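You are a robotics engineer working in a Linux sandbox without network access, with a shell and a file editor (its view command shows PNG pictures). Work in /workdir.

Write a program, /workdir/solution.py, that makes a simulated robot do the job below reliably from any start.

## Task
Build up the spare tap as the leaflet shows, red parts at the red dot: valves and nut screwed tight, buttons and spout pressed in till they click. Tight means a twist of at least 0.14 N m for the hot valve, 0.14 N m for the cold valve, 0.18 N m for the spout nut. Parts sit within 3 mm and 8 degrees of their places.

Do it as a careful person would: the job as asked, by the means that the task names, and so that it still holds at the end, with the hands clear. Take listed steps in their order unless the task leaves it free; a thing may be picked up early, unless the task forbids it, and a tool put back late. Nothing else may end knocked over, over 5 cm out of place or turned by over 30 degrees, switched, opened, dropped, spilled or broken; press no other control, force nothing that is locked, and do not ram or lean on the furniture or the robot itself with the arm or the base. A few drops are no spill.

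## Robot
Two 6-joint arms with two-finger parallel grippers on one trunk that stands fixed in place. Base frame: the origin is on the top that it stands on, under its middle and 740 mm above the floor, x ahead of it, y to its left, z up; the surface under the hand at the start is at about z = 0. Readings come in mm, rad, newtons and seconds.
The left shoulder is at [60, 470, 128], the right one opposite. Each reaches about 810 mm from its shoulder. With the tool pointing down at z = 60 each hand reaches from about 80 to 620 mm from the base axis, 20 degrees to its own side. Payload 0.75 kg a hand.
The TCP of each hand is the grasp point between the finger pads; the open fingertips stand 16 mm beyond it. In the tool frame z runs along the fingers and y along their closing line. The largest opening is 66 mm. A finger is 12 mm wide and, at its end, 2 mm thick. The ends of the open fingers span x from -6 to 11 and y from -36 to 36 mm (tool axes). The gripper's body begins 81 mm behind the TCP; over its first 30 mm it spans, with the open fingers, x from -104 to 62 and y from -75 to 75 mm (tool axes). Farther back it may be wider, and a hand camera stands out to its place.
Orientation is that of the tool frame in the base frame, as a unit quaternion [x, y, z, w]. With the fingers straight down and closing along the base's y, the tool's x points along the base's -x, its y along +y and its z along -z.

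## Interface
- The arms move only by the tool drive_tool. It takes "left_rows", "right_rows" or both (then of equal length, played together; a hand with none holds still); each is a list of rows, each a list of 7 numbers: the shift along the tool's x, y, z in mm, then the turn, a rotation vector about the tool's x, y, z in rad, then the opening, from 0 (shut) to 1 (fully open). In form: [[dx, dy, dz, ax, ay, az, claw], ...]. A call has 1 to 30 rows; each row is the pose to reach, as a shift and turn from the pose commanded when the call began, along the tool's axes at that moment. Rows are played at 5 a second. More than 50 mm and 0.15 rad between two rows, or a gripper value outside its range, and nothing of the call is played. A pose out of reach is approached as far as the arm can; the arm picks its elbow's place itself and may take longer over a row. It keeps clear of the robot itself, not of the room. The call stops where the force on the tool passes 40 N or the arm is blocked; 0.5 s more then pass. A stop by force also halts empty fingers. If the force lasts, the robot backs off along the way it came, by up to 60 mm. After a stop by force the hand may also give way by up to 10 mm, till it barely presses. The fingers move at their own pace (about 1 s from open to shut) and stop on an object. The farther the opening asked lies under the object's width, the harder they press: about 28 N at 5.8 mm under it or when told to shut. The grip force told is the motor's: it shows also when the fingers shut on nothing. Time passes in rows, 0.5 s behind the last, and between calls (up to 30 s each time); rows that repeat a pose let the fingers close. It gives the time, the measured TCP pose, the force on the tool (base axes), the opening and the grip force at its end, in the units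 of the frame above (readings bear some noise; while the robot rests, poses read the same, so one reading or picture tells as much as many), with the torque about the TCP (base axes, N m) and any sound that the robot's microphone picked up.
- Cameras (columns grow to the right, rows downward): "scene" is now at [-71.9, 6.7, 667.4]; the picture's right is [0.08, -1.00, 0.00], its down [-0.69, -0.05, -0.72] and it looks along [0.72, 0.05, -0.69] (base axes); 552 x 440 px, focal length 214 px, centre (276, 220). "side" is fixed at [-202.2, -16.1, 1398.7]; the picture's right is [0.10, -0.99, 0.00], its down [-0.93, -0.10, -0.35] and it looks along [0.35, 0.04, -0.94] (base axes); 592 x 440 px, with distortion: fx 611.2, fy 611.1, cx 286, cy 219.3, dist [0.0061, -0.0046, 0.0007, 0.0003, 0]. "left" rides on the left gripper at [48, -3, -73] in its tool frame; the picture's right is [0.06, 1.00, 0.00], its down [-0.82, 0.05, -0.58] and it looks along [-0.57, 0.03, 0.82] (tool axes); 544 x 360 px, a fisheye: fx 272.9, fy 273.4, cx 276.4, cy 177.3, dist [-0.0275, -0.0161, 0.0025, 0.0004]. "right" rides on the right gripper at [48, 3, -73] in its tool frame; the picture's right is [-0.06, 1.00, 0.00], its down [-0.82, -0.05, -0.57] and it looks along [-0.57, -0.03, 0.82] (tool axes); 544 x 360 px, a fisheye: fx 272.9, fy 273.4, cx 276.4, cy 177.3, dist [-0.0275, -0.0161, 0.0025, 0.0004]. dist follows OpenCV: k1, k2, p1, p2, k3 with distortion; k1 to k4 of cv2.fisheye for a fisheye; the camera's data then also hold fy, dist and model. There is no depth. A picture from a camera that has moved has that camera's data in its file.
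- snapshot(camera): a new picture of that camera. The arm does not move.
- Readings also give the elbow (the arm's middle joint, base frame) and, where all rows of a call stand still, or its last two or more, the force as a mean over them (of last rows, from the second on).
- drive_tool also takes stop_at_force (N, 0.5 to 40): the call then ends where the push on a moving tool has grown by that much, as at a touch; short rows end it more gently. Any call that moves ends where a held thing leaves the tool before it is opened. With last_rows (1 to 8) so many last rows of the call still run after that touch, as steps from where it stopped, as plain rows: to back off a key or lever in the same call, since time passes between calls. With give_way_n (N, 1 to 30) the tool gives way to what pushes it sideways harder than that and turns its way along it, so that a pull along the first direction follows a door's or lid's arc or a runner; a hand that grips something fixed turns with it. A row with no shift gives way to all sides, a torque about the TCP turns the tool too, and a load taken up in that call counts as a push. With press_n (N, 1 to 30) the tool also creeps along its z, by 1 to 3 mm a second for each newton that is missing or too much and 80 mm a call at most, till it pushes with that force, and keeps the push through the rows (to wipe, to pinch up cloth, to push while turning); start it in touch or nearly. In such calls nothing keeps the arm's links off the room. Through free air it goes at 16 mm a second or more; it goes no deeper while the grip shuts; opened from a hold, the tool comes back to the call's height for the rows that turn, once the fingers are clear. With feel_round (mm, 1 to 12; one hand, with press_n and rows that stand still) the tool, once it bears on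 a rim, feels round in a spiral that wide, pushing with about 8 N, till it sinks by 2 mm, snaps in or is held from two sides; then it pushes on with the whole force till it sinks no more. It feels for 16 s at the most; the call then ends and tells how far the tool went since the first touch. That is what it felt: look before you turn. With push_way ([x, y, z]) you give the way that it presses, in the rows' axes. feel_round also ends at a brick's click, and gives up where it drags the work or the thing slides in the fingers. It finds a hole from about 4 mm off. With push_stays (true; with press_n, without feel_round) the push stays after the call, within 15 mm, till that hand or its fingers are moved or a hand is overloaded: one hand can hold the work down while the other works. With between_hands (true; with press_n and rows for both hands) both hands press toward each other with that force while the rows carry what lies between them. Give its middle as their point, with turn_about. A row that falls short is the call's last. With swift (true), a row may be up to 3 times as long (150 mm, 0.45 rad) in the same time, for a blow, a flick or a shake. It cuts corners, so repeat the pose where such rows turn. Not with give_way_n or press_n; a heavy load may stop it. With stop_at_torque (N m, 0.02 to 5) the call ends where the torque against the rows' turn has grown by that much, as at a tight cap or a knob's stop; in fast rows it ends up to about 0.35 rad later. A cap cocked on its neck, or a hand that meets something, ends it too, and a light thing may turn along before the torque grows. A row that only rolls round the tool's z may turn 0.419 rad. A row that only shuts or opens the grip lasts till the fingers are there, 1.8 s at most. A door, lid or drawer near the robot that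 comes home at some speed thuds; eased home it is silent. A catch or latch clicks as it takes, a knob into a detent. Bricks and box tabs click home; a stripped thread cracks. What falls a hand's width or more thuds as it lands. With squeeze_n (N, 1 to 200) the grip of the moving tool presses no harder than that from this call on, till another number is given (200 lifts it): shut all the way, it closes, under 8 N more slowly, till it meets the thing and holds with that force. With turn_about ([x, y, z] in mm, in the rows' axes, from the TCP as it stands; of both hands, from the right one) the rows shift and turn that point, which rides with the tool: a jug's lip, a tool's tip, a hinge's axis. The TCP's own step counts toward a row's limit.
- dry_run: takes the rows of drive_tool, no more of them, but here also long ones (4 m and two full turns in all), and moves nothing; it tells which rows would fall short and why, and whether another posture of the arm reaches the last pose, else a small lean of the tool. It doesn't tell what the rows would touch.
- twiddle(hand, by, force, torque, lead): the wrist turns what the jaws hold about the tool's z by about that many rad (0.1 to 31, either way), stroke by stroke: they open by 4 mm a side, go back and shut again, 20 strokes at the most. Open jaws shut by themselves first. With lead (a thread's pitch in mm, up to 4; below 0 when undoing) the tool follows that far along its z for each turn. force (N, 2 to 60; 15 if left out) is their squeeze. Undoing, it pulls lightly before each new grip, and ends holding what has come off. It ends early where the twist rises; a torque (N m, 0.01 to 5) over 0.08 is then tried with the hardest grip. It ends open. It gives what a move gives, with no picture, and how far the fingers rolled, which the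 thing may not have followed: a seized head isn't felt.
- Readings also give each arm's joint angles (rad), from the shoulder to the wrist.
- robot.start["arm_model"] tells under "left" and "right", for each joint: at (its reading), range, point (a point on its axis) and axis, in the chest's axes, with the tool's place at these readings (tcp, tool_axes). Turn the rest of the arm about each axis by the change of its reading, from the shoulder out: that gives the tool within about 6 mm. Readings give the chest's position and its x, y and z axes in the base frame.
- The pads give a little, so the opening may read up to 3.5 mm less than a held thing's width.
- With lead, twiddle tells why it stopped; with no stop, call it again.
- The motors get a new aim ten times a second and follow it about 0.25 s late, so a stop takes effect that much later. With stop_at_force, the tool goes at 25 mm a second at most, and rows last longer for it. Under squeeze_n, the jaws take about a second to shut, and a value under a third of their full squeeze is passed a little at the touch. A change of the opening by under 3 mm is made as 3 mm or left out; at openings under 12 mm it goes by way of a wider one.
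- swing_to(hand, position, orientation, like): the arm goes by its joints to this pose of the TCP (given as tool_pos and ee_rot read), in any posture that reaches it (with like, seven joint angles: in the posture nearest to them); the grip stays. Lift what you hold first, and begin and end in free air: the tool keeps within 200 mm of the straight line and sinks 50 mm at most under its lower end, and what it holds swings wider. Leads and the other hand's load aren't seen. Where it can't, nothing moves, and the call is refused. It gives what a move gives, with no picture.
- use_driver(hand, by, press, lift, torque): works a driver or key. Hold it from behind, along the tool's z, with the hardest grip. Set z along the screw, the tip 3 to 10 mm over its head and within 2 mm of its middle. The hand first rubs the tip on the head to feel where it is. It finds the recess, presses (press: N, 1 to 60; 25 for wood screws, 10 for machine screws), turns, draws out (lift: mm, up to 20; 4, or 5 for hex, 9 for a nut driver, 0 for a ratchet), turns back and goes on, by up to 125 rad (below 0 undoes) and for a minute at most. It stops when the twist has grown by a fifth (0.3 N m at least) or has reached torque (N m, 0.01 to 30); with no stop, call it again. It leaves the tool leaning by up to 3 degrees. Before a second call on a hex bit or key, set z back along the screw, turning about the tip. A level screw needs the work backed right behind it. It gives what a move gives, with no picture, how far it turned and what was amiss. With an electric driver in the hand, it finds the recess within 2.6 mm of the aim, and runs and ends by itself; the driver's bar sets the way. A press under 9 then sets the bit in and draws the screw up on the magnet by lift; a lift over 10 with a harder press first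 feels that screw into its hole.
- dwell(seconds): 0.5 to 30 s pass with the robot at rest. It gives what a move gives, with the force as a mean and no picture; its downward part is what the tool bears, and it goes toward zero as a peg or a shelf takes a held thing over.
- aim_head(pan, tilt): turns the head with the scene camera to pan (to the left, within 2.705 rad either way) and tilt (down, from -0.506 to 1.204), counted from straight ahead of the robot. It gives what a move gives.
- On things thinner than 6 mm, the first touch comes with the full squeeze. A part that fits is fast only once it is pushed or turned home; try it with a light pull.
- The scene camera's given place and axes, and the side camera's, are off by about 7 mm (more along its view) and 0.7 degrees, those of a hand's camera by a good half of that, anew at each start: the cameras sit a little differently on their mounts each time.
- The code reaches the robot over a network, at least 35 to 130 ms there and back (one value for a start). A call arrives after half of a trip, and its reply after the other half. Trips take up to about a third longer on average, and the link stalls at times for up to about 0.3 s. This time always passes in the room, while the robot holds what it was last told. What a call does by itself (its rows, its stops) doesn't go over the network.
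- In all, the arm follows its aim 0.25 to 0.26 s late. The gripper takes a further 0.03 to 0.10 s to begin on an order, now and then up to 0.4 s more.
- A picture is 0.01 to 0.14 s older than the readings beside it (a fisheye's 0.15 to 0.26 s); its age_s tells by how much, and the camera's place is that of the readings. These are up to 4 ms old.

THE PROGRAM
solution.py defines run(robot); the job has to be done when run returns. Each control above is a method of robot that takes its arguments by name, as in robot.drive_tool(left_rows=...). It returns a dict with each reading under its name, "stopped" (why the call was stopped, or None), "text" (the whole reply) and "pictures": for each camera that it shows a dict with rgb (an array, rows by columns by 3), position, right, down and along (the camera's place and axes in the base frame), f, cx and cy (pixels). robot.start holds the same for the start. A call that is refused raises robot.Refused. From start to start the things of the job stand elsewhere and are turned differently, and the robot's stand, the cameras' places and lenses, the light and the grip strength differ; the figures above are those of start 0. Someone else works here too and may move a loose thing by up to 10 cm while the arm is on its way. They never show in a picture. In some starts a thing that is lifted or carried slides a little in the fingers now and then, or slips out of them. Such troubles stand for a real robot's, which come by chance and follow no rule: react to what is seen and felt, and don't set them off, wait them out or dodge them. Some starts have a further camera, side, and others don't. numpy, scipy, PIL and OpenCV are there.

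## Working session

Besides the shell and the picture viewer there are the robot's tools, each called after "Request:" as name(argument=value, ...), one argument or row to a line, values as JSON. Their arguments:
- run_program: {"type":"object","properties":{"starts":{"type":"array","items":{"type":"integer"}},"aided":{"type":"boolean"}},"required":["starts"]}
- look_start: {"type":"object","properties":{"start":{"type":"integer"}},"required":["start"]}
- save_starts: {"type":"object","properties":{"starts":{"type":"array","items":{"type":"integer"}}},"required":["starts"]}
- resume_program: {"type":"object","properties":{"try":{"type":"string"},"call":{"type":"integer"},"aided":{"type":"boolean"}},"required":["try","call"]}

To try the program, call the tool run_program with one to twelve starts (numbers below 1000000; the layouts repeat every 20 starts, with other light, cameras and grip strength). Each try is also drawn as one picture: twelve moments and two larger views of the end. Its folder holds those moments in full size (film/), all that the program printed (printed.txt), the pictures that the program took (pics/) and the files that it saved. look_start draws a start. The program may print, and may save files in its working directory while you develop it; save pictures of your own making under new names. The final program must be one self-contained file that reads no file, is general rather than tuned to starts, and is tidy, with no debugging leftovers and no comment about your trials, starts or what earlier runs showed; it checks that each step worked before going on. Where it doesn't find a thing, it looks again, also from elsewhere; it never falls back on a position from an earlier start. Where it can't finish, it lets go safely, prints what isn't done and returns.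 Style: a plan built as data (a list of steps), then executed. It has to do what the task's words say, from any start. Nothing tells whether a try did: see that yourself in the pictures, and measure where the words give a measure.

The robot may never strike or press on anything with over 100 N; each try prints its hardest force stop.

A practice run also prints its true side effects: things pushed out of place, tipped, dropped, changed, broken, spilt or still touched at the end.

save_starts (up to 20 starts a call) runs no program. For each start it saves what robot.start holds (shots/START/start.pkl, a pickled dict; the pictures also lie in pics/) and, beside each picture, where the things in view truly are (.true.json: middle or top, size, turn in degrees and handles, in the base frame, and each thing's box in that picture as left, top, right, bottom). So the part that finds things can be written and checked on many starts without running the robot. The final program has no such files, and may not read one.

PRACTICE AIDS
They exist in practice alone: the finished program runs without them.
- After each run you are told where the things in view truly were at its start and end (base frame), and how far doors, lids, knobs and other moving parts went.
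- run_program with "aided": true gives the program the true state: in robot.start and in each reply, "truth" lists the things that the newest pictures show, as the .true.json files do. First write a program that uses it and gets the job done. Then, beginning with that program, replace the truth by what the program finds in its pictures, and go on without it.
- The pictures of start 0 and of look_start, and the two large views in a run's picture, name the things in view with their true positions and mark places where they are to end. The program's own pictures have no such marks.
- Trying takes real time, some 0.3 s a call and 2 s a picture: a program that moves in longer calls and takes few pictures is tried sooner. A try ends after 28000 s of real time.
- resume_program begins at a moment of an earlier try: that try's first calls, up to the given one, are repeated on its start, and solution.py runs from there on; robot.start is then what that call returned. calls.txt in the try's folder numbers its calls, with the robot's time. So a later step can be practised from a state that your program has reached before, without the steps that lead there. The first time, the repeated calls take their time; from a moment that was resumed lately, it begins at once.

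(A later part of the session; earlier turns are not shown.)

View /workdir/v/a.png

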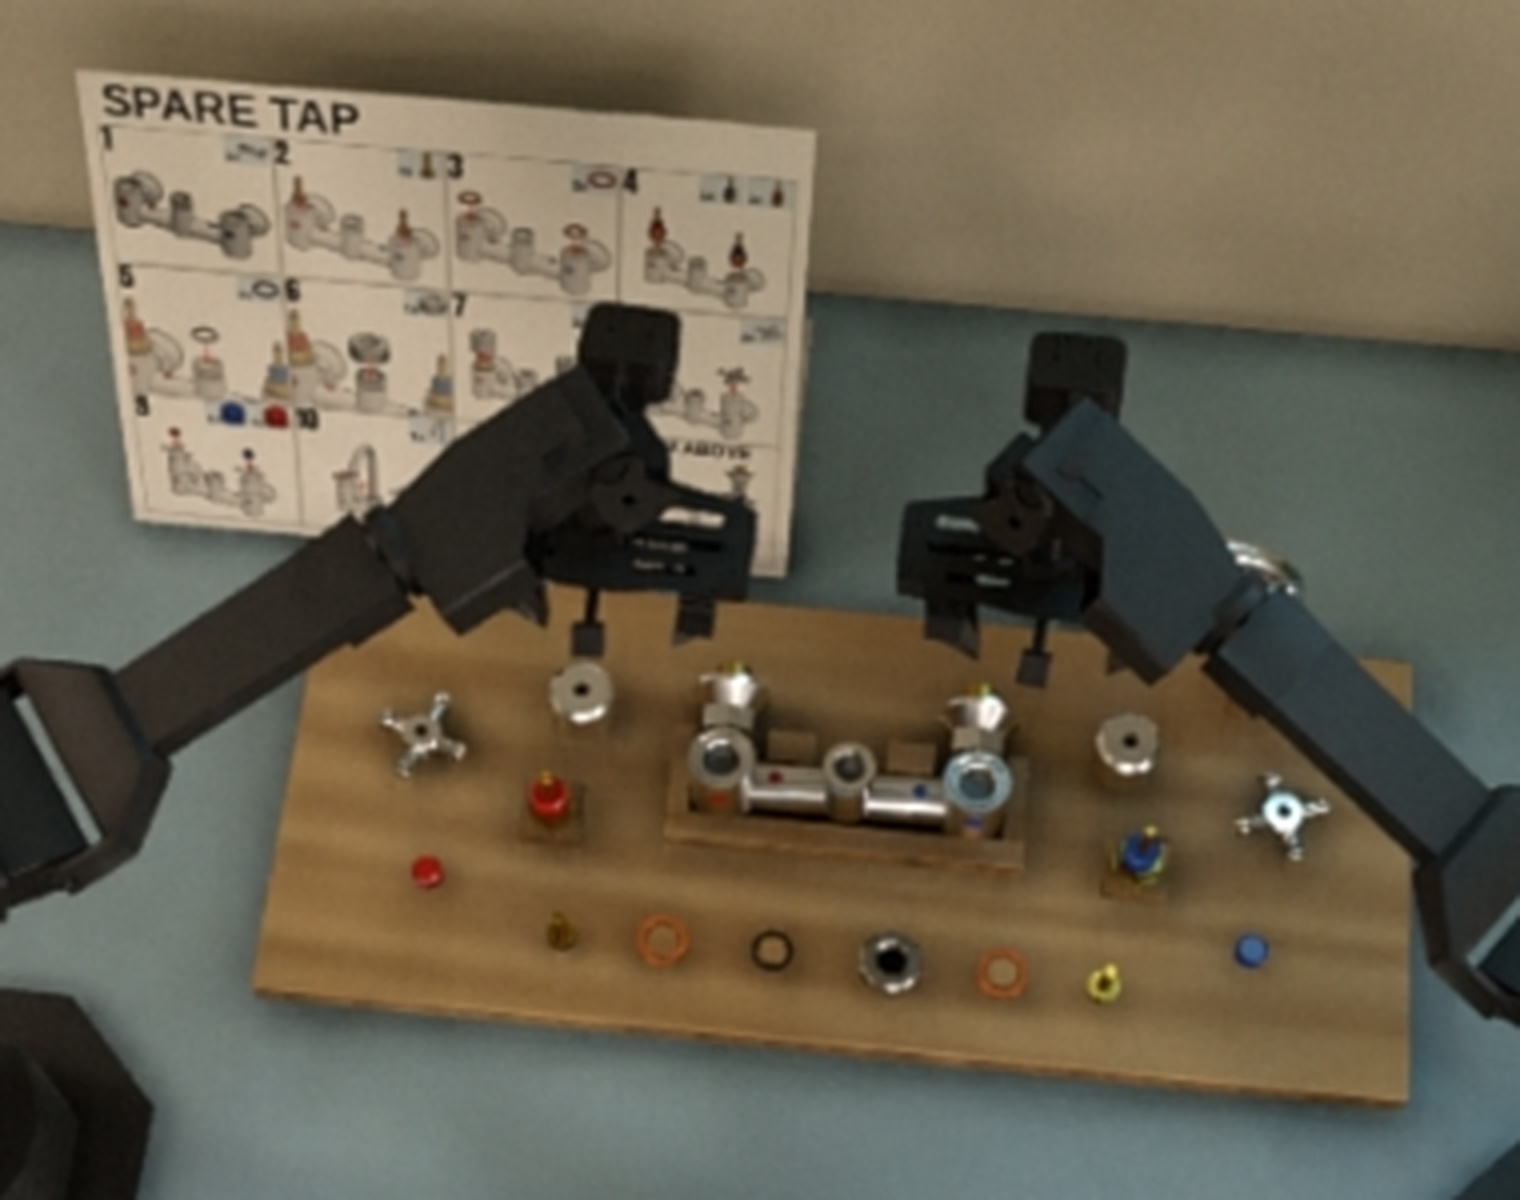

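View /workdir/v/b.png

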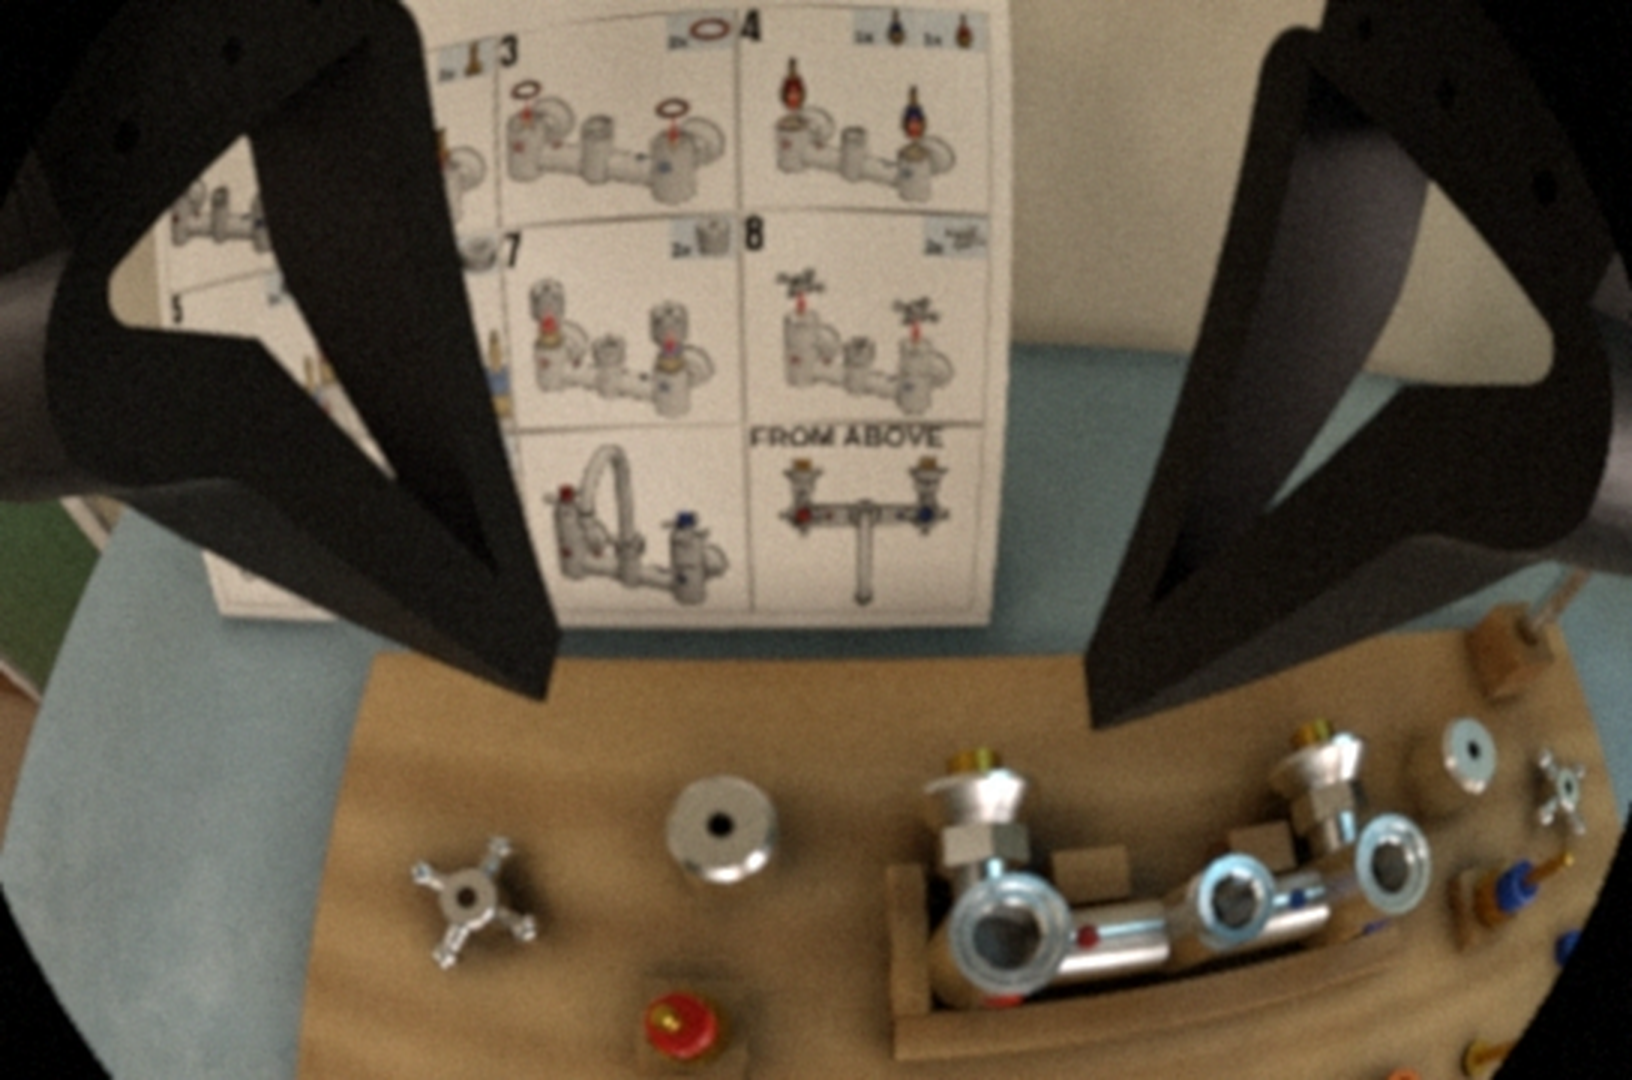

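```bash
cd /workdir; cat > tl.py <<'EOF'
import json,glob,sys,pickle
for s in range(20):
    th={}
    d=json.load(open(f'shots/{s}/pics/000_side.true.json'))
    st=pickle.load(open(f'shots/{s}/start.pkl','rb'))
    body=[t for t in d['things'] if t['name']=='mixer body'][0]
    c=body['centre']
    print('---',s, list(st['pictures']), 'body',c,body['yaw'],body['size'], 'L',st['left_tool_pos'],'R',st['right_tool_pos'],st['head pan, tilt'], st['chest position'])
    print('    ',' '.join(f"{t['name'].split()[-1][:4]}({t['centre'][0]-c[0]:.0f},{t['centre'][1]-c[1]:.0f},{t['yaw']:.0f})" for t in d['things']))
EOF
python3 tl.py
python3 -c "
from PIL import Image
W=Image.new('RGB',(4*420,5*280))
for s in range(20):
    im=Image.open(f'shots/{s}/pics/000_scene.png').crop((171,170,381,350)).crop((0,20,210,160)).resize((420,280),Image.LANCZOS)
    W.paste(im,((s%4)*420,(s//4)*280))
W.save('v/a.png')
"
```

```text
--- 0 ['scene', 'right', 'left', 'side'] body [350.0, -20.0, 56.0] -90.0 [197.0, 91.0, 64.0] L [332.5, 117.6, 252.9] R [333.5, -113.5, 252.6] [0.075, 0.761] [0.0, 0.0, 127.8]
     jump(-127,160,-90) wash(-127,100,-90) shro(18,165,-90) head(-12,260,-110) jump(-127,-160,-90) wash(-127,-100,-90) shro(18,-165,-90) head(-12,-260,-70) seal(-127,35,-90) valv(-52,175,-90) butt(-97,245,-90) valv(-52,-175,-90) butt(-97,-245,-90) nut(-127,-35,-90) spou(75,-185,180) body(0,0,-90)
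--- 1 ['scene', 'right', 'left', 'side'] body [350.0, -20.0, 56.0] -90.0 [197.0, 91.0, 64.0] L [320.0, 148.1, 252.9] R [337.1, -103.7, 252.3] [0.049, 0.881] [0.1, 0.2, 128.0]
     jump(-127,160,-90) wash(-127,100,-90) shro(18,165,-90) head(-12,260,-110) jump(-127,-160,-90) wash(-127,-100,-90) shro(18,-165,-90) head(-12,-260,-70) seal(-127,35,-90) valv(-52,175,-90) butt(-97,245,-90) valv(-52,-175,-90) butt(-97,-245,-90) nut(-127,-35,-90) spou(75,-185,180) body(0,0,-90)
--- 2 ['scene', 'right', 'left', 'side'] body [350.0, -20.0, 56.0] -90.0 [197.0, 91.0, 64.0] L [328.7, 127.6, 252.6] R [330.0, -124.5, 253.0] [0.016, 0.819] [-0.1, -0.2, 128.0]
     jump(-127,160,-90) wash(-127,100,-90) shro(18,165,-90) head(-12,260,-110) jump(-127,-160,-90) wash(-127,-100,-90) shro(18,-165,-90) head(-12,-260,-70) seal(-127,35,-90) valv(-52,175,-90) butt(-97,245,-90) valv(-52,-175,-90) butt(-97,-245,-90) nut(-127,-35,-90) spou(75,-185,-180) body(0,0,-90)
--- 3 ['scene', 'right', 'left', 'side'] body [300.0, -20.0, 56.0] -90.0 [197.0, 91.0, 64.0] L [329.4, 126.5, 278.8] R [325.1, -137.1, 252.8] [-0.054, 0.915] [-0.2, -0.0, 128.1]
     jump(-127,160,-90) wash(-127,100,-90) shro(18,165,-90) head(-12,260,-110) jump(-127,-160,-90) wash(-127,-100,-90) shro(18,-165,-90) head(-12,-260,-70) seal(-127,35,-90) valv(-52,175,-90) butt(-97,245,-90) valv(-52,-175,-90) butt(-97,-245,-90) nut(-127,-35,-90) spou(75,-185,-180) body(0,0,-90)
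--- 4 ['scene', 'right', 'left', 'side'] body [350.0, -20.0, 56.0] -90.0 [197.0, 91.0, 64.0] L [316.8, 155.2, 253.6] R [332.3, -118.1, 252.3] [0.124, 0.949] [-0.2, -0.0, 128.0]
     jump(-127,160,-90) wash(-127,100,-90) shro(18,165,-90) head(-12,260,-110) jump(-127,-160,-90) wash(-127,-100,-90) shro(18,-165,-90) head(-12,-260,-70) seal(-127,35,-90) valv(-52,175,-90) butt(-97,245,-90) valv(-52,-175,-90) butt(-97,-245,-90) nut(-127,-35,-90) spou(75,-185,180) body(0,0,-90)
--- 5 ['scene', 'right', 'left', 'side'] body [300.0, -20.0, 56.0] -90.0 [197.0, 91.0, 64.0] L [271.1, 97.9, 296.7] R [334.7, -110.7, 253.1] [-0.091, 0.97] [0.3, 0.0, 128.0]
     jump(-127,160,-90) wash(-127,100,-90) shro(18,165,-90) head(-12,260,-110) jump(-127,-160,-90) wash(-127,-100,-90) shro(18,-165,-90) head(-12,-260,-70) seal(-127,35,-90) valv(-52,175,-90) butt(-97,245,-90) valv(-52,-175,-90) butt(-97,-245,-90) nut(-127,-35,-90) spou(75,-185,-180) body(0,0,-90)
--- 6 ['scene', 'right', 'left', 'side'] body [350.0, -20.0, 56.0] -90.0 [197.0, 91.0, 64.0] L [303.4, 180.7, 253.6] R [317.9, -151.0, 253.6] [0.028, 0.836] [-0.0, -0.1, 127.9]
     jump(-127,160,-90) wash(-127,100,-90) shro(18,165,-90) head(-12,260,-110) jump(-127,-160,-90) wash(-127,-100,-90) shro(18,-165,-90) head(-12,-260,-70) seal(-127,35,-90) valv(-52,175,-90) butt(-97,245,-90) valv(-52,-175,-90) butt(-97,-245,-90) nut(-127,-35,-90) spou(75,-185,-180) body(0,0,-90)
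--- 7 ['scene', 'right', 'left', 'side'] body [350.0, -20.0, 56.0] -90.0 [197.0, 91.0, 64.0] L [325.1, 136.3, 253.0] R [320.3, -147.1, 253.4] [-0.038, 0.995] [-0.0, -0.2, 128.2]
     jump(-127,160,-90) wash(-127,100,-90) shro(18,165,-90) head(-12,260,-110) jump(-127,-160,-90) wash(-127,-100,-90) shro(18,-165,-90) head(-12,-260,-70) seal(-127,35,-90) valv(-52,175,-90) butt(-97,245,-90) valv(-52,-175,-90) butt(-97,-245,-90) nut(-127,-35,-90) spou(75,-185,180) body(0,0,-90)
--- 8 ['scene', 'right', 'left', 'side'] body [350.0, -70.0, 56.0] -90.0 [197.0, 91.0, 64.0] L [335.8, 106.9, 253.0] R [301.3, -183.6, 280.6] [-0.098, 0.881] [-0.1, -0.1, 128.1]
     jump(-127,160,-90) wash(-127,100,-90) shro(18,165,-90) head(-12,260,-110) jump(-127,-160,-90) wash(-127,-100,-90) shro(18,-165,-90) head(-12,-260,-70) seal(-127,35,-90) valv(-52,175,-90) butt(-97,245,-90) valv(-52,-175,-90) butt(-97,-245,-90) nut(-127,-35,-90) spou(75,-185,180) body(0,0,-90)
--- 9 ['scene', 'right', 'left', 'side'] body [350.0, -20.0, 56.0] -90.0 [197.0, 91.0, 64.0] L [307.2, 174.1, 253.9] R [320.5, -147.3, 281.3] [0.075, 0.829] [0.1, -0.0, 127.9]
     jump(-127,160,-90) wash(-127,100,-90) shro(18,165,-90) head(-12,260,-110) jump(-127,-160,-90) wash(-127,-100,-90) shro(18,-165,-90) head(-12,-260,-70) seal(-127,35,-90) valv(-52,175,-90) butt(-97,245,-90) valv(-52,-175,-90) butt(-97,-245,-90) nut(-127,-35,-90) spou(75,-185,180) body(0,0,-90)
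--- 10 ['scene', 'right', 'left', 'side'] body [400.0, -20.0, 56.0] -90.0 [197.0, 91.0, 64.0] L [332.6, 116.5, 253.1] R [326.5, -132.8, 252.9] [-0.143, 0.918] [0.0, -0.2, 127.9]
     jump(-127,160,-90) wash(-127,100,-90) shro(18,165,-90) head(-12,260,-110) jump(-127,-160,-90) wash(-127,-100,-90) shro(18,-165,-90) head(-12,-260,-70) seal(-127,35,-90) valv(-52,175,-90) butt(-97,245,-90) valv(-52,-175,-90) butt(-97,-245,-90) nut(-127,-35,-90) spou(75,-185,180) body(0,0,-90)
--- 11 ['scene', 'right', 'left', 'side'] body [400.0, 30.0, 56.0] -90.0 [197.0, 91.0, 64.0] L [342.7, 237.4, 254.1] R [345.6, -72.6, 252.7] [0.264, 0.733] [0.1, 0.1, 127.9]
     jump(-127,160,-90) wash(-127,100,-90) shro(18,165,-90) head(-12,260,-110) jump(-127,-160,-90) wash(-127,-100,-90) shro(18,-165,-90) head(-12,-260,-70) seal(-127,35,-90) valv(-52,175,-90) butt(-97,245,-90) valv(-52,-175,-90) butt(-97,-245,-90) nut(-127,-35,-90) spou(75,-185,180) body(0,0,-90)
--- 12 ['scene', 'right', 'left', 'side'] body [300.0, -20.0, 56.0] -90.0 [197.0, 91.0, 64.0] L [315.3, 157.5, 253.2] R [334.8, -109.8, 252.9] [-0.094, 1.026] [-0.0, 0.2, 128.2]
     jump(-127,160,-90) wash(-127,100,-90) shro(18,165,-90) head(-12,260,-110) jump(-127,-160,-90) wash(-127,-100,-90) shro(18,-165,-90) head(-12,-260,-70) seal(-127,35,-90) valv(-52,175,-90) butt(-97,245,-90) valv(-52,-175,-90) butt(-97,-245,-90) nut(-127,-35,-90) spou(75,-185,180) body(0,0,-90)
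--- 13 ['scene', 'right', 'left', 'side'] body [350.0, -20.0, 56.0] -90.0 [197.0, 91.0, 64.0] L [320.1, 148.0, 253.0] R [320.2, -147.0, 253.4] [0.044, 1.054] [-0.0, 0.2, 128.0]
     jump(-127,160,-90) wash(-127,100,-90) shro(18,165,-90) head(-12,260,-110) jump(-127,-160,-90) wash(-127,-100,-90) shro(18,-165,-90) head(-12,-260,-70) seal(-127,35,-90) valv(-52,175,-90) butt(-97,245,-90) valv(-52,-175,-90) butt(-97,-245,-90) nut(-127,-35,-90) spou(75,-185,180) body(0,0,-90)
--- 14 ['scene', 'right', 'left', 'side'] body [399.0, 30.0, 56.0] -90.0 [197.0, 91.0, 64.0] L [363.6, 280.5, 253.5] R [334.8, -110.7, 253.0] [0.244, 0.826] [0.1, 0.1, 128.0]
     jump(-126,160,-90) wash(-126,100,-90) shro(19,165,-90) head(-11,260,-110) jump(-126,-160,-90) wash(-126,-100,-90) shro(19,-165,-90) head(-11,-260,-70) seal(-126,35,-90) valv(-51,175,-90) butt(-96,245,-90) valv(-51,-175,-90) butt(-96,-245,-90) nut(-126,-35,-90) spou(76,-185,-180) body(0,0,-90)
--- 15 ['scene', 'right', 'left', 'side'] body [350.0, -20.0, 56.0] -90.0 [197.0, 91.0, 64.0] L [317.7, 153.4, 253.3] R [337.4, -103.6, 252.9] [0.058, 0.962] [-0.0, -0.0, 127.9]
     jump(-127,160,-90) wash(-127,100,-90) shro(18,165,-90) head(-12,260,-110) jump(-127,-160,-90) wash(-127,-100,-90) shro(18,-165,-90) head(-12,-260,-70) seal(-127,35,-90) valv(-52,175,-90) butt(-97,245,-90) valv(-52,-175,-90) butt(-97,-245,-90) nut(-127,-35,-90) spou(75,-185,-180) body(0,0,-90)
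--- 16 ['scene', 'right', 'left', 'side'] body [350.0, -20.0, 56.0] -90.0 [197.0, 91.0, 64.0] L [321.9, 144.7, 284.2] R [330.3, -123.0, 253.3] [0.11, 0.808] [0.1, 0.1, 127.9]
     jump(-127,160,-90) wash(-127,100,-90) shro(18,165,-90) head(-12,260,-110) jump(-127,-160,-90) wash(-127,-100,-90) shro(18,-165,-90) head(-12,-260,-70) seal(-127,35,-90) valv(-52,175,-90) butt(-97,245,-90) valv(-52,-175,-90) butt(-97,-245,-90) nut(-127,-35,-90) spou(75,-185,-180) body(0,0,-90)
--- 17 ['scene', 'right', 'left', 'side'] body [350.0, -20.0, 56.0] -90.0 [197.0, 91.0, 64.0] L [319.5, 149.3, 253.7] R [332.4, -117.2, 252.8] [-0.161, 0.808] [0.1, 0.0, 128.1]
     jump(-127,160,-90) wash(-127,100,-90) shro(18,165,-90) head(-12,260,-110) jump(-127,-160,-90) wash(-127,-100,-90) shro(18,-165,-90) head(-12,-260,-70) seal(-127,35,-90) valv(-52,175,-90) butt(-97,245,-90) valv(-52,-175,-90) butt(-97,-245,-90) nut(-127,-35,-90) spou(75,-185,180) body(0,0,-90)
--- 18 ['scene', 'right', 'left', 'side'] body [350.0, -20.0, 56.0] -90.0 [197.0, 91.0, 64.0] L [325.6, 135.6, 253.3] R [267.6, -108.4, 296.9] [0.049, 0.99] [-0.1, -0.0, 127.9]
     jump(-127,160,-90) wash(-127,100,-90) shro(18,165,-90) head(-12,260,-110) jump(-127,-160,-90) wash(-127,-100,-90) shro(18,-165,-90) head(-12,-260,-70) seal(-127,35,-90) valv(-52,175,-90) butt(-97,245,-90) valv(-52,-175,-90) butt(-97,-245,-90) nut(-127,-35,-90) spou(75,-185,-180) body(0,0,-90)
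--- 19 ['scene', 'right', 'left', 'side'] body [350.0, -20.0, 56.0] -90.0 [197.0, 91.0, 64.0] L [317.6, 154.0, 253.8] R [337.4, -104.0, 252.8] [0.08, 0.84] [-0.1, -0.0, 127.9]
     jump(-127,160,-90) wash(-127,100,-90) shro(18,165,-90) head(-12,260,-110) jump(-127,-160,-90) wash(-127,-100,-90) shro(18,-165,-90) head(-12,-260,-70) seal(-127,35,-90) valv(-52,175,-90) butt(-97,245,-90) valv(-52,-175,-90) butt(-97,-245,-90) nut(-127,-35,-90) spou(75,-185,180) body(0,0,-90)
```

View /workdir/v/a.png

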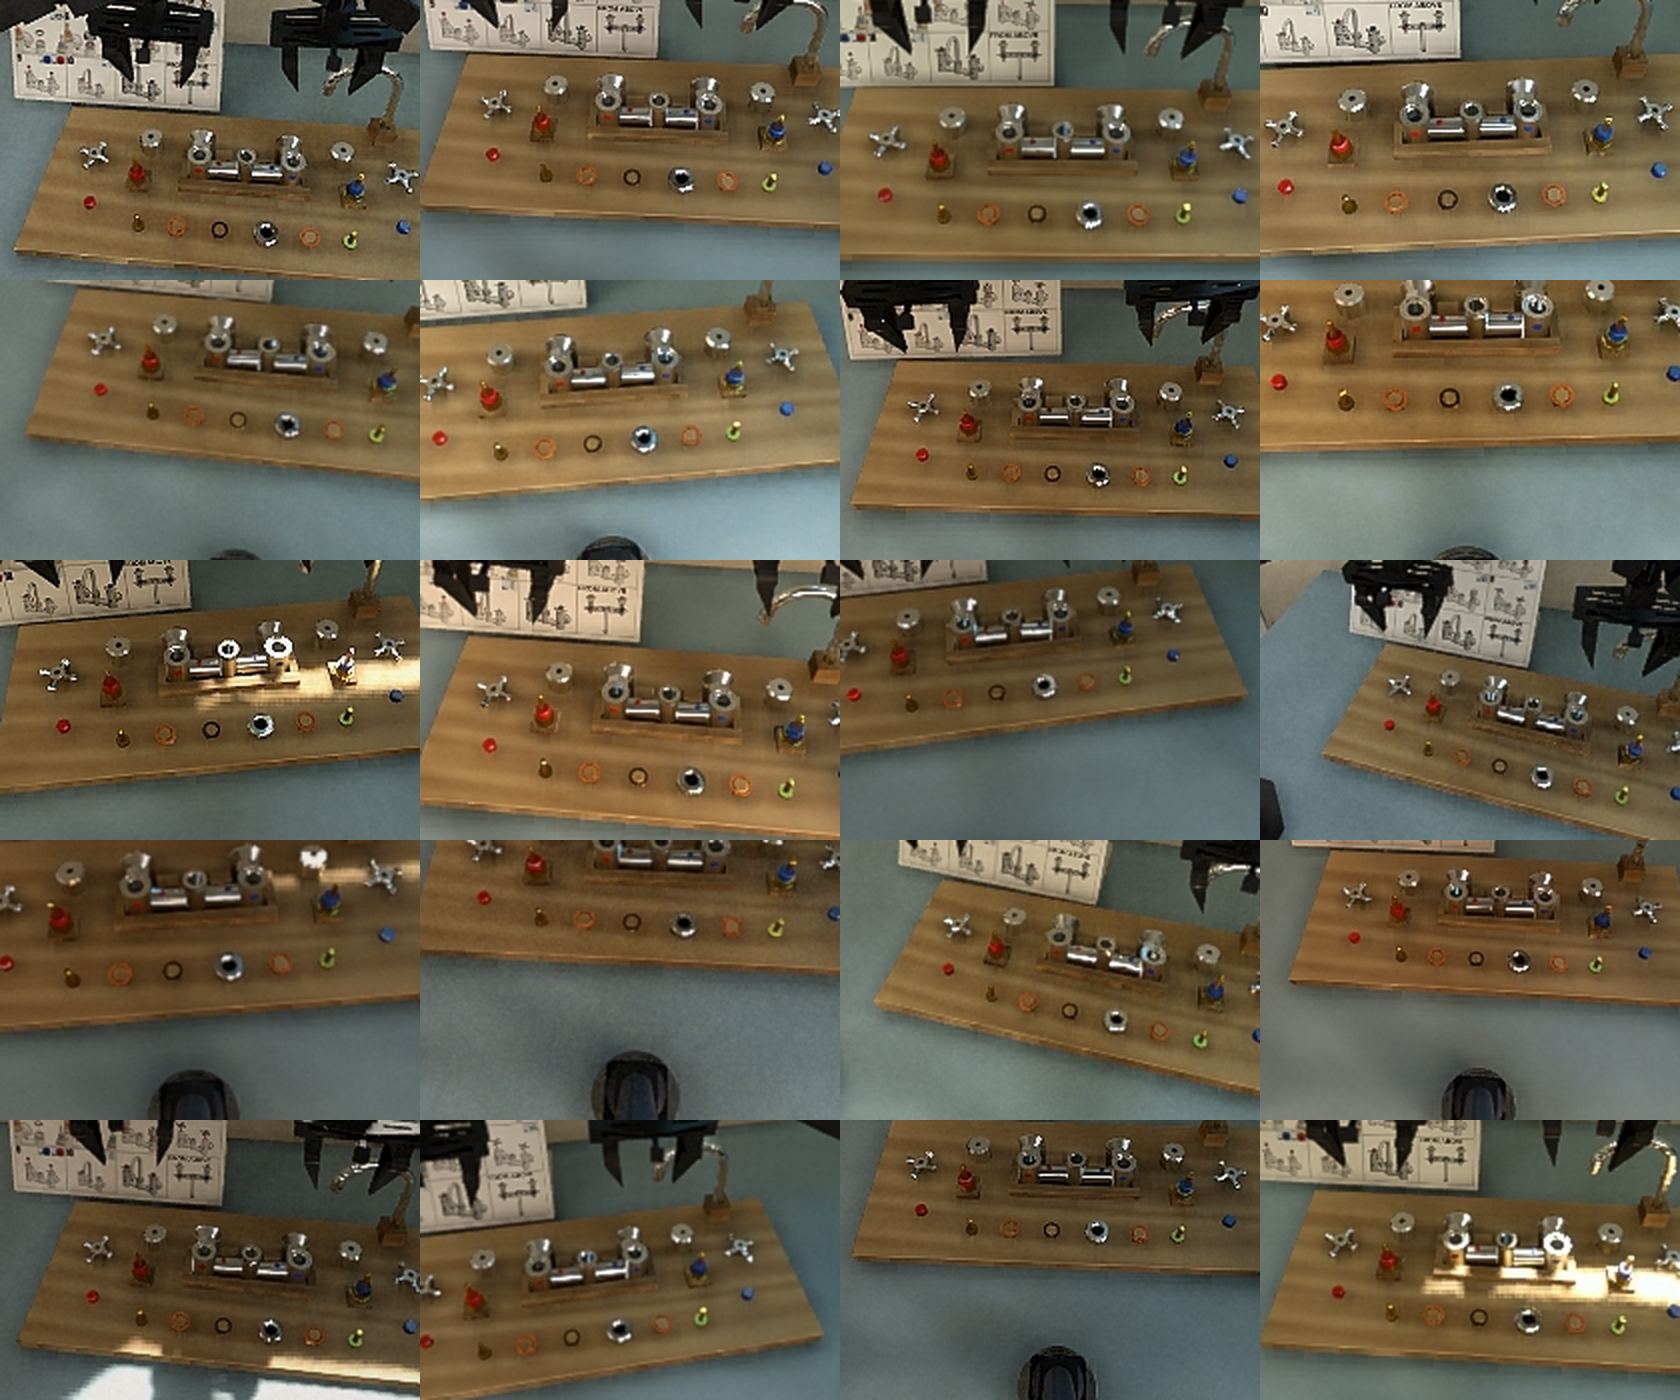

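Request:
look_start(
  start=11,
)

```text
t: 0.0
left_tool_pos: [342.7, 237.4, 254.1]
left_ee_rot: [0.002, 1.0, 0.004, -0.007]
left_ft_force: [0.2, -0.2, -0.1]
left_ft_torque: [-0.01, -0.01, -0.03]
left_grip_width: 66.1
left_gripper_force: 0.0
left_joint angles: [0.688, 0.037, 0.0, 1.44, 0.002, 1.681, 0.684]
left_elbow: [115.1, 425.1, 425.9]
right_tool_pos: [345.6, -72.6, 252.7]
right_ee_rot: [-0.003, 1.0, -0.007, -0.005]
right_ft_force: [1.0, 0.6, 0.0]
right_ft_torque: [-0.01, -0.03, -0.03]
right_grip_width: 66.1
right_gripper_force: 0.0
right_joint angles: [0.948, 0.567, 0.0, 0.653, 0.0, 1.941, 0.942]
right_elbow: [183.1, -298.0, 349.2]
chest position: [0.1, 0.1, 127.9]
chest axes: [[1.0, 0.0, 0.0], [0.0, 1.0, 0.0], [0.0, 0.0, 1.0]]
head pan, tilt: [0.264, 0.733]
pictures: runs/002_start11/pics/000_scene.png, runs/002_start11/pics/000_right.png, runs/002_start11/pics/000_left.png, runs/002_start11/pics/000_side.png
```

```bash
cd /workdir; ls runs runs/*; python3 -c "
from PIL import Image
W=Image.new('RGB',(1200,900))
for i,c in enumerate(['scene','side','left','right']):
    W.paste(Image.open(f'runs/002_start11/pics/000_{c}.png'),((i%2)*600,(i//2)*450))
W.save('v/a.png')
"
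```

```text
runs:
002_start11

runs/002_start11:
pics
```

View /workdir/v/a.png

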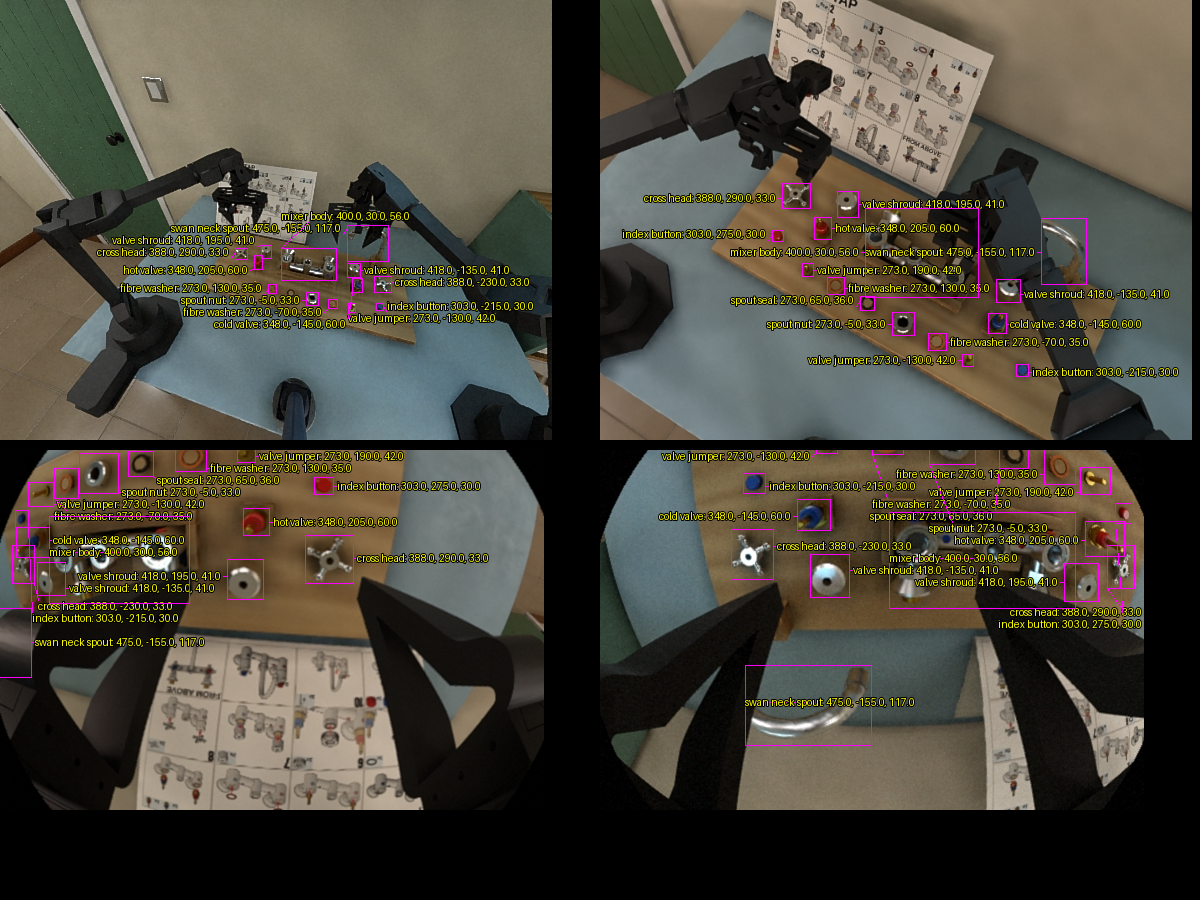

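```bash
cd /workdir; cat > tl.py <<'EOF'
import json,glob,sys,pickle,numpy as np
from scipy.spatial.transform import Rotation as Ro
np.set_printoptions(precision=3,suppress=True,linewidth=200)
for s in range(20):
    st=pickle.load(open(f'shots/{s}/start.pkl','rb'))
    for h in ['left','right']:
        p=st['pictures'][h]
        R=Ro.from_quat(st[h+'_ee_rot']).as_matrix(); t=np.array(st[h+'_tool_pos'])
        print(s,h[0],np.round(R.T@(p['position']-t),1),R.T@p['right'],R.T@p['along'],p['f'],p['cx'],p['cy'],p['rgb'].shape[:2],p['dist'] if h=='left' else '')
for s in range(20):
    st=pickle.load(open(f'shots/{s}/start.pkl','rb'))
    p=st['pictures']['scene'];q=st['pictures']['side']
    print(s,p['position'],p['f'],p['rgb'].shape[:2],p.get('dist'),'|',q['position'],q['f'],q['rgb'].shape[:2])
EOF
python3 tl.py
```

```text
0 l [ 49.3  -4.1 -72.6] [ 0.062  0.998 -0.001] [-0.575  0.036  0.817] 272.9 276.4 177.3 (360, 544) [-0.028 -0.016  0.003  0.   ]
0 r [ 48.2   5.1 -73.6] [-0.059  0.998 -0.001] [-0.575 -0.033  0.818] 272.9 276.4 177.3 (360, 544) 
1 l [ 48.9  -4.5 -72.7] [ 0.06   0.998 -0.002] [-0.574  0.036  0.818] 272.9 276.4 177.3 (360, 544) [-0.028 -0.016  0.003  0.   ]
1 r [ 48.1   5.4 -73.6] [-0.06   0.998 -0.   ] [-0.574 -0.034  0.818] 272.9 276.4 177.3 (360, 544) 
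2 l [ 49.2  -4.  -73. ] [0.061 0.998 0.002] [-0.573  0.034  0.819] 272.9 276.4 177.3 (360, 544) [-0.028 -0.016  0.003  0.   ]
2 r [ 48.3   5.3 -73.3] [-0.059  0.998  0.002] [-0.573 -0.035  0.819] 272.9 276.4 177.3 (360, 544) 
3 l [ 49.   -4.2 -72.9] [ 0.06   0.998 -0.001] [-0.575  0.035  0.817] 272.9 276.4 177.3 (360, 544) [-0.028 -0.016  0.003  0.   ]
3 r [ 48.3   5.2 -73.6] [-0.06   0.998 -0.   ] [-0.574 -0.034  0.818] 272.9 276.4 177.3 (360, 544) 
4 l [ 49.   -4.2 -72.8] [ 0.059  0.998 -0.   ] [-0.573  0.034  0.819] 272.9 276.4 177.3 (360, 544) [-0.028 -0.016  0.003  0.   ]
4 r [ 48.4   5.1 -73.8] [-0.062  0.998  0.   ] [-0.573 -0.036  0.818] 272.9 276.4 177.3 (360, 544) 
5 l [ 49.   -4.1 -72.8] [0.061 0.998 0.001] [-0.573  0.034  0.819] 272.9 276.4 177.3 (360, 544) [-0.028 -0.016  0.003  0.   ]
5 r [ 48.4   5.2 -73.5] [-0.06   0.998 -0.001] [-0.573 -0.034  0.819] 272.9 276.4 177.3 (360, 544) 
6 l [ 48.9  -4.2 -73. ] [0.059 0.998 0.   ] [-0.573  0.034  0.819] 272.9 276.4 177.3 (360, 544) [-0.028 -0.016  0.003  0.   ]
6 r [ 48.    5.3 -73.6] [-0.061  0.998  0.002] [-0.573 -0.036  0.819] 272.9 276.4 177.3 (360, 544) 
7 l [ 48.9  -4.2 -72.7] [0.061 0.998 0.003] [-0.573  0.033  0.819] 272.9 276.4 177.3 (360, 544) [-0.028 -0.016  0.003  0.   ]
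7 r [ 48.    5.2 -73.2] [-0.061  0.998  0.002] [-0.574 -0.036  0.818] 272.9 276.4 177.3 (360, 544) 
8 l [ 48.7  -4.4 -72.7] [0.06  0.998 0.   ] [-0.573  0.034  0.819] 272.9 276.4 177.3 (360, 544) [-0.028 -0.016  0.003  0.   ]
8 r [ 48.2   4.9 -73.4] [-0.06   0.998  0.001] [-0.574 -0.035  0.818] 272.9 276.4 177.3 (360, 544) 
9 l [ 49.   -4.3 -72.7] [0.059 0.998 0.001] [-0.574  0.033  0.818] 272.9 276.4 177.3 (360, 544) [-0.028 -0.016  0.003  0.   ]
9 r [ 48.1   4.9 -73.4] [-0.06   0.998  0.001] [-0.574 -0.035  0.818] 272.9 276.4 177.3 (360, 544) 
10 l [ 48.9  -4.3 -72.5] [ 0.063  0.998 -0.   ] [-0.574  0.036  0.818] 272.9 276.4 177.3 (360, 544) [-0.028 -0.016  0.003  0.   ]
10 r [ 48.2   5.  -73.4] [-0.058  0.998 -0.   ] [-0.574 -0.033  0.818] 272.9 276.4 177.3 (360, 544) 
11 l [ 49.2  -4.3 -72.7] [ 0.061  0.998 -0.   ] [-0.575  0.035  0.818] 272.9 276.4 177.3 (360, 544) [-0.028 -0.016  0.003  0.   ]
11 r [ 48.    5.1 -73.2] [-0.061  0.998  0.001] [-0.574 -0.036  0.818] 272.9 276.4 177.3 (360, 544) 
12 l [ 49.   -4.3 -73. ] [ 0.061  0.998 -0.   ] [-0.575  0.035  0.818] 272.9 276.4 177.3 (360, 544) [-0.028 -0.016  0.003  0.   ]
12 r [ 48.2   5.1 -73.5] [-0.061  0.998 -0.002] [-0.574 -0.034  0.818] 272.9 276.4 177.3 (360, 544) 
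13 l [ 48.9  -4.2 -72.5] [ 0.059  0.998 -0.001] [-0.574  0.034  0.818] 272.9 276.4 177.3 (360, 544) [-0.028 -0.016  0.003  0.   ]
13 r [ 47.7   5.2 -73.6] [-0.061  0.998 -0.001] [-0.572 -0.034  0.819] 272.9 276.4 177.3 (360, 544) 
14 l [ 49.2  -4.4 -72.8] [0.06  0.998 0.   ] [-0.573  0.034  0.819] 272.9 276.4 177.3 (360, 544) [-0.028 -0.016  0.003  0.   ]
14 r [ 47.9   4.9 -73.6] [-0.063  0.998 -0.   ] [-0.573 -0.036  0.819] 272.9 276.4 177.3 (360, 544) 
15 l [ 48.8  -4.  -72.7] [0.059 0.998 0.001] [-0.573  0.033  0.819] 272.9 276.4 177.3 (360, 544) [-0.028 -0.016  0.003  0.   ]
15 r [ 48.4   5.1 -73.5] [-0.06   0.998 -0.   ] [-0.573 -0.035  0.819] 272.9 276.4 177.3 (360, 544) 
16 l [ 49.1  -4.4 -72.7] [0.062 0.998 0.001] [-0.575  0.035  0.818] 272.9 276.4 177.3 (360, 544) [-0.028 -0.016  0.003  0.   ]
16 r [ 48.1   5.2 -73.4] [-0.059  0.998 -0.   ] [-0.575 -0.034  0.818] 272.9 276.4 177.3 (360, 544) 
17 l [ 49.2  -4.3 -72.9] [0.061 0.998 0.001] [-0.575  0.034  0.818] 272.9 276.4 177.3 (360, 544) [-0.028 -0.016  0.003  0.   ]
17 r [ 48.2   5.1 -73.5] [-0.06   0.998  0.001] [-0.574 -0.035  0.818] 272.9 276.4 177.3 (360, 544) 
18 l [ 49.   -4.1 -73. ] [0.058 0.998 0.   ] [-0.573  0.033  0.819] 272.9 276.4 177.3 (360, 544) [-0.028 -0.016  0.003  0.   ]
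18 r [ 48.4   5.4 -73.3] [-0.061  0.998  0.   ] [-0.574 -0.035  0.818] 272.9 276.4 177.3 (360, 544) 
19 l [ 49.1  -4.2 -72.7] [0.062 0.998 0.001] [-0.572  0.035  0.819] 272.9 276.4 177.3 (360, 544) [-0.028 -0.016  0.003  0.   ]
19 r [ 48.2   4.9 -73.5] [-0.058  0.998  0.001] [-0.573 -0.034  0.819] 272.9 276.4 177.3 (360, 544) 
0 [-71.9   6.7 667.4] 213.8 (440, 552) None | [-202.2  -16.1 1398.7] 611.2 (440, 592)
1 [-78.4   4.  657. ] 234.3 (440, 552) None | [  24.    55.8 1081.2] 577.7 (440, 592)
2 [-74.7   1.3 662.4] 250.8 (440, 552) None | [  -1.    49.9 1076.2] 603.2 (440, 592)
3 [-80.5  -4.3 654.4] 254.3 (440, 552) None | [  43.4  -67.4 1095.7] 611.2 (440, 592)
4 [-83.1   9.6 651.8] 234.4 (440, 552) None | [  33.3  -71.8 1079.3] 611.2 (440, 592)
5 [-84.3  -6.9 650.2] 241.4 (440, 552) None | [ -43.2 -158.4 1071. ] 604.6 (440, 592)
6 [-75.6   2.3 661. ] 218.9 (440, 552) None | [ -91.4  -40.  1046.7] 611.2 (440, 592)
7 [-85.6  -2.9 648.3] 281.4 (440, 552) None | [  32.   146.  1090.9] 611.2 (440, 592)
8 [-78.7  -8.  657.1] 240.1 (440, 552) None | [  42.8  251.4 1058.3] 611.2 (440, 592)
9 [-75.5   6.4 661.4] 243.8 (440, 552) None | [ -30.8 -114.4 1074.5] 611.2 (440, 592)
10 [-80.2 -11.5 652.8] 242.7 (440, 552) None | [  -7.4   84.  1068.9] 611.2 (440, 592)
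11 [-72.1  23.8 668.7] 210.5 (440, 552) None | [   6.2 -125.4 1051.2] 611.2 (440, 592)
12 [-88.   -6.8 646. ] 259.9 (440, 552) None | [  40.1  144.6 1105.9] 608.5 (440, 592)
13 [-89.8   3.1 644. ] 247.7 (440, 552) None | [ -18.8  152.  1091.5] 611.2 (440, 592)
14 [-77.6  20.5 661.7] 230.0 (440, 552) None | [ 464.8 1015.4 1027.5] 611.2 (440, 592)
15 [-82.1   4.4 648.8] 211.9 (440, 552) None | [  10.3 -144.8 1066.8] 611.2 (440, 592)
16 [-74.7   9.4 663.2] 219.9 (440, 552) None | [  -1.4    5.7 1097.1] 607.6 (440, 592)
17 [-75.2 -13.8 663.2] 226.4 (440, 552) None | [-169.9 -107.9 1402.3] 611.2 (440, 592)
18 [-85.3   3.6 648.6] 220.7 (440, 552) None | [-206.6 -168.9 1380.6] 611.2 (440, 592)
19 [-76.1   6.7 660.6] 236.8 (440, 552) None | [  37.9  -13.  1104.1] 534.9 (440, 592)
```

```bash
cd /workdir; mkdir -p dev; cat > dev/base0.py <<'EOF'
import numpy as np, pickle, time, os
from scipy.spatial.transform import Rotation as Ro
np.set_printoptions(precision=2,suppress=True,linewidth=200)
DOWN=np.array([[-1.,0,0],[0,1,0],[0,0,-1]])
def Rz(a): return Ro.from_rotvec([0,0,a]).as_matrix()
def Rv(v): return Ro.from_rotvec(v).as_matrix()
class X:
    def __init__(s,robot):
        s.r=robot; s.last=robot.start; s.claw={h:min(1,robot.start[h+'_grip_width']/66) for h in('left','right')}; s.n=0; s.log=[]
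    def pose(s,h):
        return np.array(s.last[h+'_tool_pos']),Ro.from_quat(s.last[h+'_ee_rot']).as_matrix()
    def rec(s,r,tag=''):
        s.last=r
        s.log.append((tag,{k:v for k,v in r.items() if k!='pictures'}))
        return r
    def go(s,h,p,R=None,claw=None,step=30,hold=0,**kw):
        p0,R0=s.pose(h)
        if R is None: R=R0
        if claw is not None: s.claw[h]=claw
        d=R0.T@(np.array(p,float)-p0); a=Ro.from_matrix(R0.T@R).as_rotvec()
        n=int(max(1,np.ceil(np.linalg.norm(d)/step),np.ceil(np.linalg.norm(a)/0.13)))
        n=min(n,30-hold)
        rows=[[*map(float,d*(i+1)/n),*map(float,a*(i+1)/n),s.claw[h]] for i in range(n)]
        rows+=[rows[-1]]*hold
        return s.rec(s.r.drive_tool(**{h+'_rows':rows},**kw),'go')
    def rel(s,h,d,a=(0,0,0),n=1,claw=None,hold=0,**kw):
        p0,R0=s.pose(h)
        if claw is not None: s.claw[h]=claw
        d=R0.T@np.array(d,float); a=R0.T@np.array(a,float)
        rows=[[*map(float,d*(i+1)/n),*map(float,a*(i+1)/n),s.claw[h]] for i in range(n)]
        rows+=[rows[-1]]*hold
        return s.rec(s.r.drive_tool(**{h+'_rows':rows},**kw),'rel')
    def snap(s,c,tag=''):
        r=s.r.snapshot(camera=c)
        pickle.dump(r,open(f's{s.n:03d}_{c}_{tag}.pkl','wb')); s.n+=1
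        return r
    def show(s,h,tag=''):
        p,R=s.pose(h); r=s.last
        print(tag,'t',r['t'],'p',p,'rot',np.degrees(Ro.from_matrix(R@DOWN.T).as_rotvec()),'F',r[h+'_ft_force'],'T',r[h+'_ft_torque'],'w',r[h+'_grip_width'],r[h+'_gripper_force'],r['stopped'])
EOF
cat dev/base0.py > solution.py; cat >> solution.py <<'EOF'
def run(robot):
    x=X(robot)
    print(os.getcwd(), os.listdir('.'))
    print([m for m in dir(robot) if not m.startswith('_')])
    t0=time.time()
    r=x.go('right',[250,-330,260],DOWN); print(time.time()-t0); print(r['text']); print(r.keys(), r['pictures'].keys())
    x.show('right')
    t0=time.time()
    r=x.snap('left','a'); print(time.time()-t0); print(r['text']); print(r.keys(), r['pictures'].keys())
    for tag,p in [('body',[330,55,130]),('body2',[330,55,105]),('mid',[330,-20,105]),('mid2',[330,-20,150]),('wash',[223,80,120]),('wash2',[223,80,60]),('seal',[223,15,60]),('nut',[223,-55,70]),('up',[223,140,120]),('jump',[223,140,80]),('up',[253,225,120]),('but',[253,225,60]),('up',[298,155,130]),('valve',[298,155,110]),('head',[338,240,110]),('head2',[338,240,65]),('up',[368,145,130]),('shroud',[368,145,80])]:
        x.go('left',p,DOWN); x.show('left',tag+str(p))
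        x.go('left',p,DOWN); x.show('left','   again')
        x.snap('left',tag)
    x.go('left',[300,200,200],DOWN)
    x.snap('scene'); x.snap('side')
    pickle.dump(x.log,open('log.pkl','wb'))
EOF
```

```text
(no output)
```

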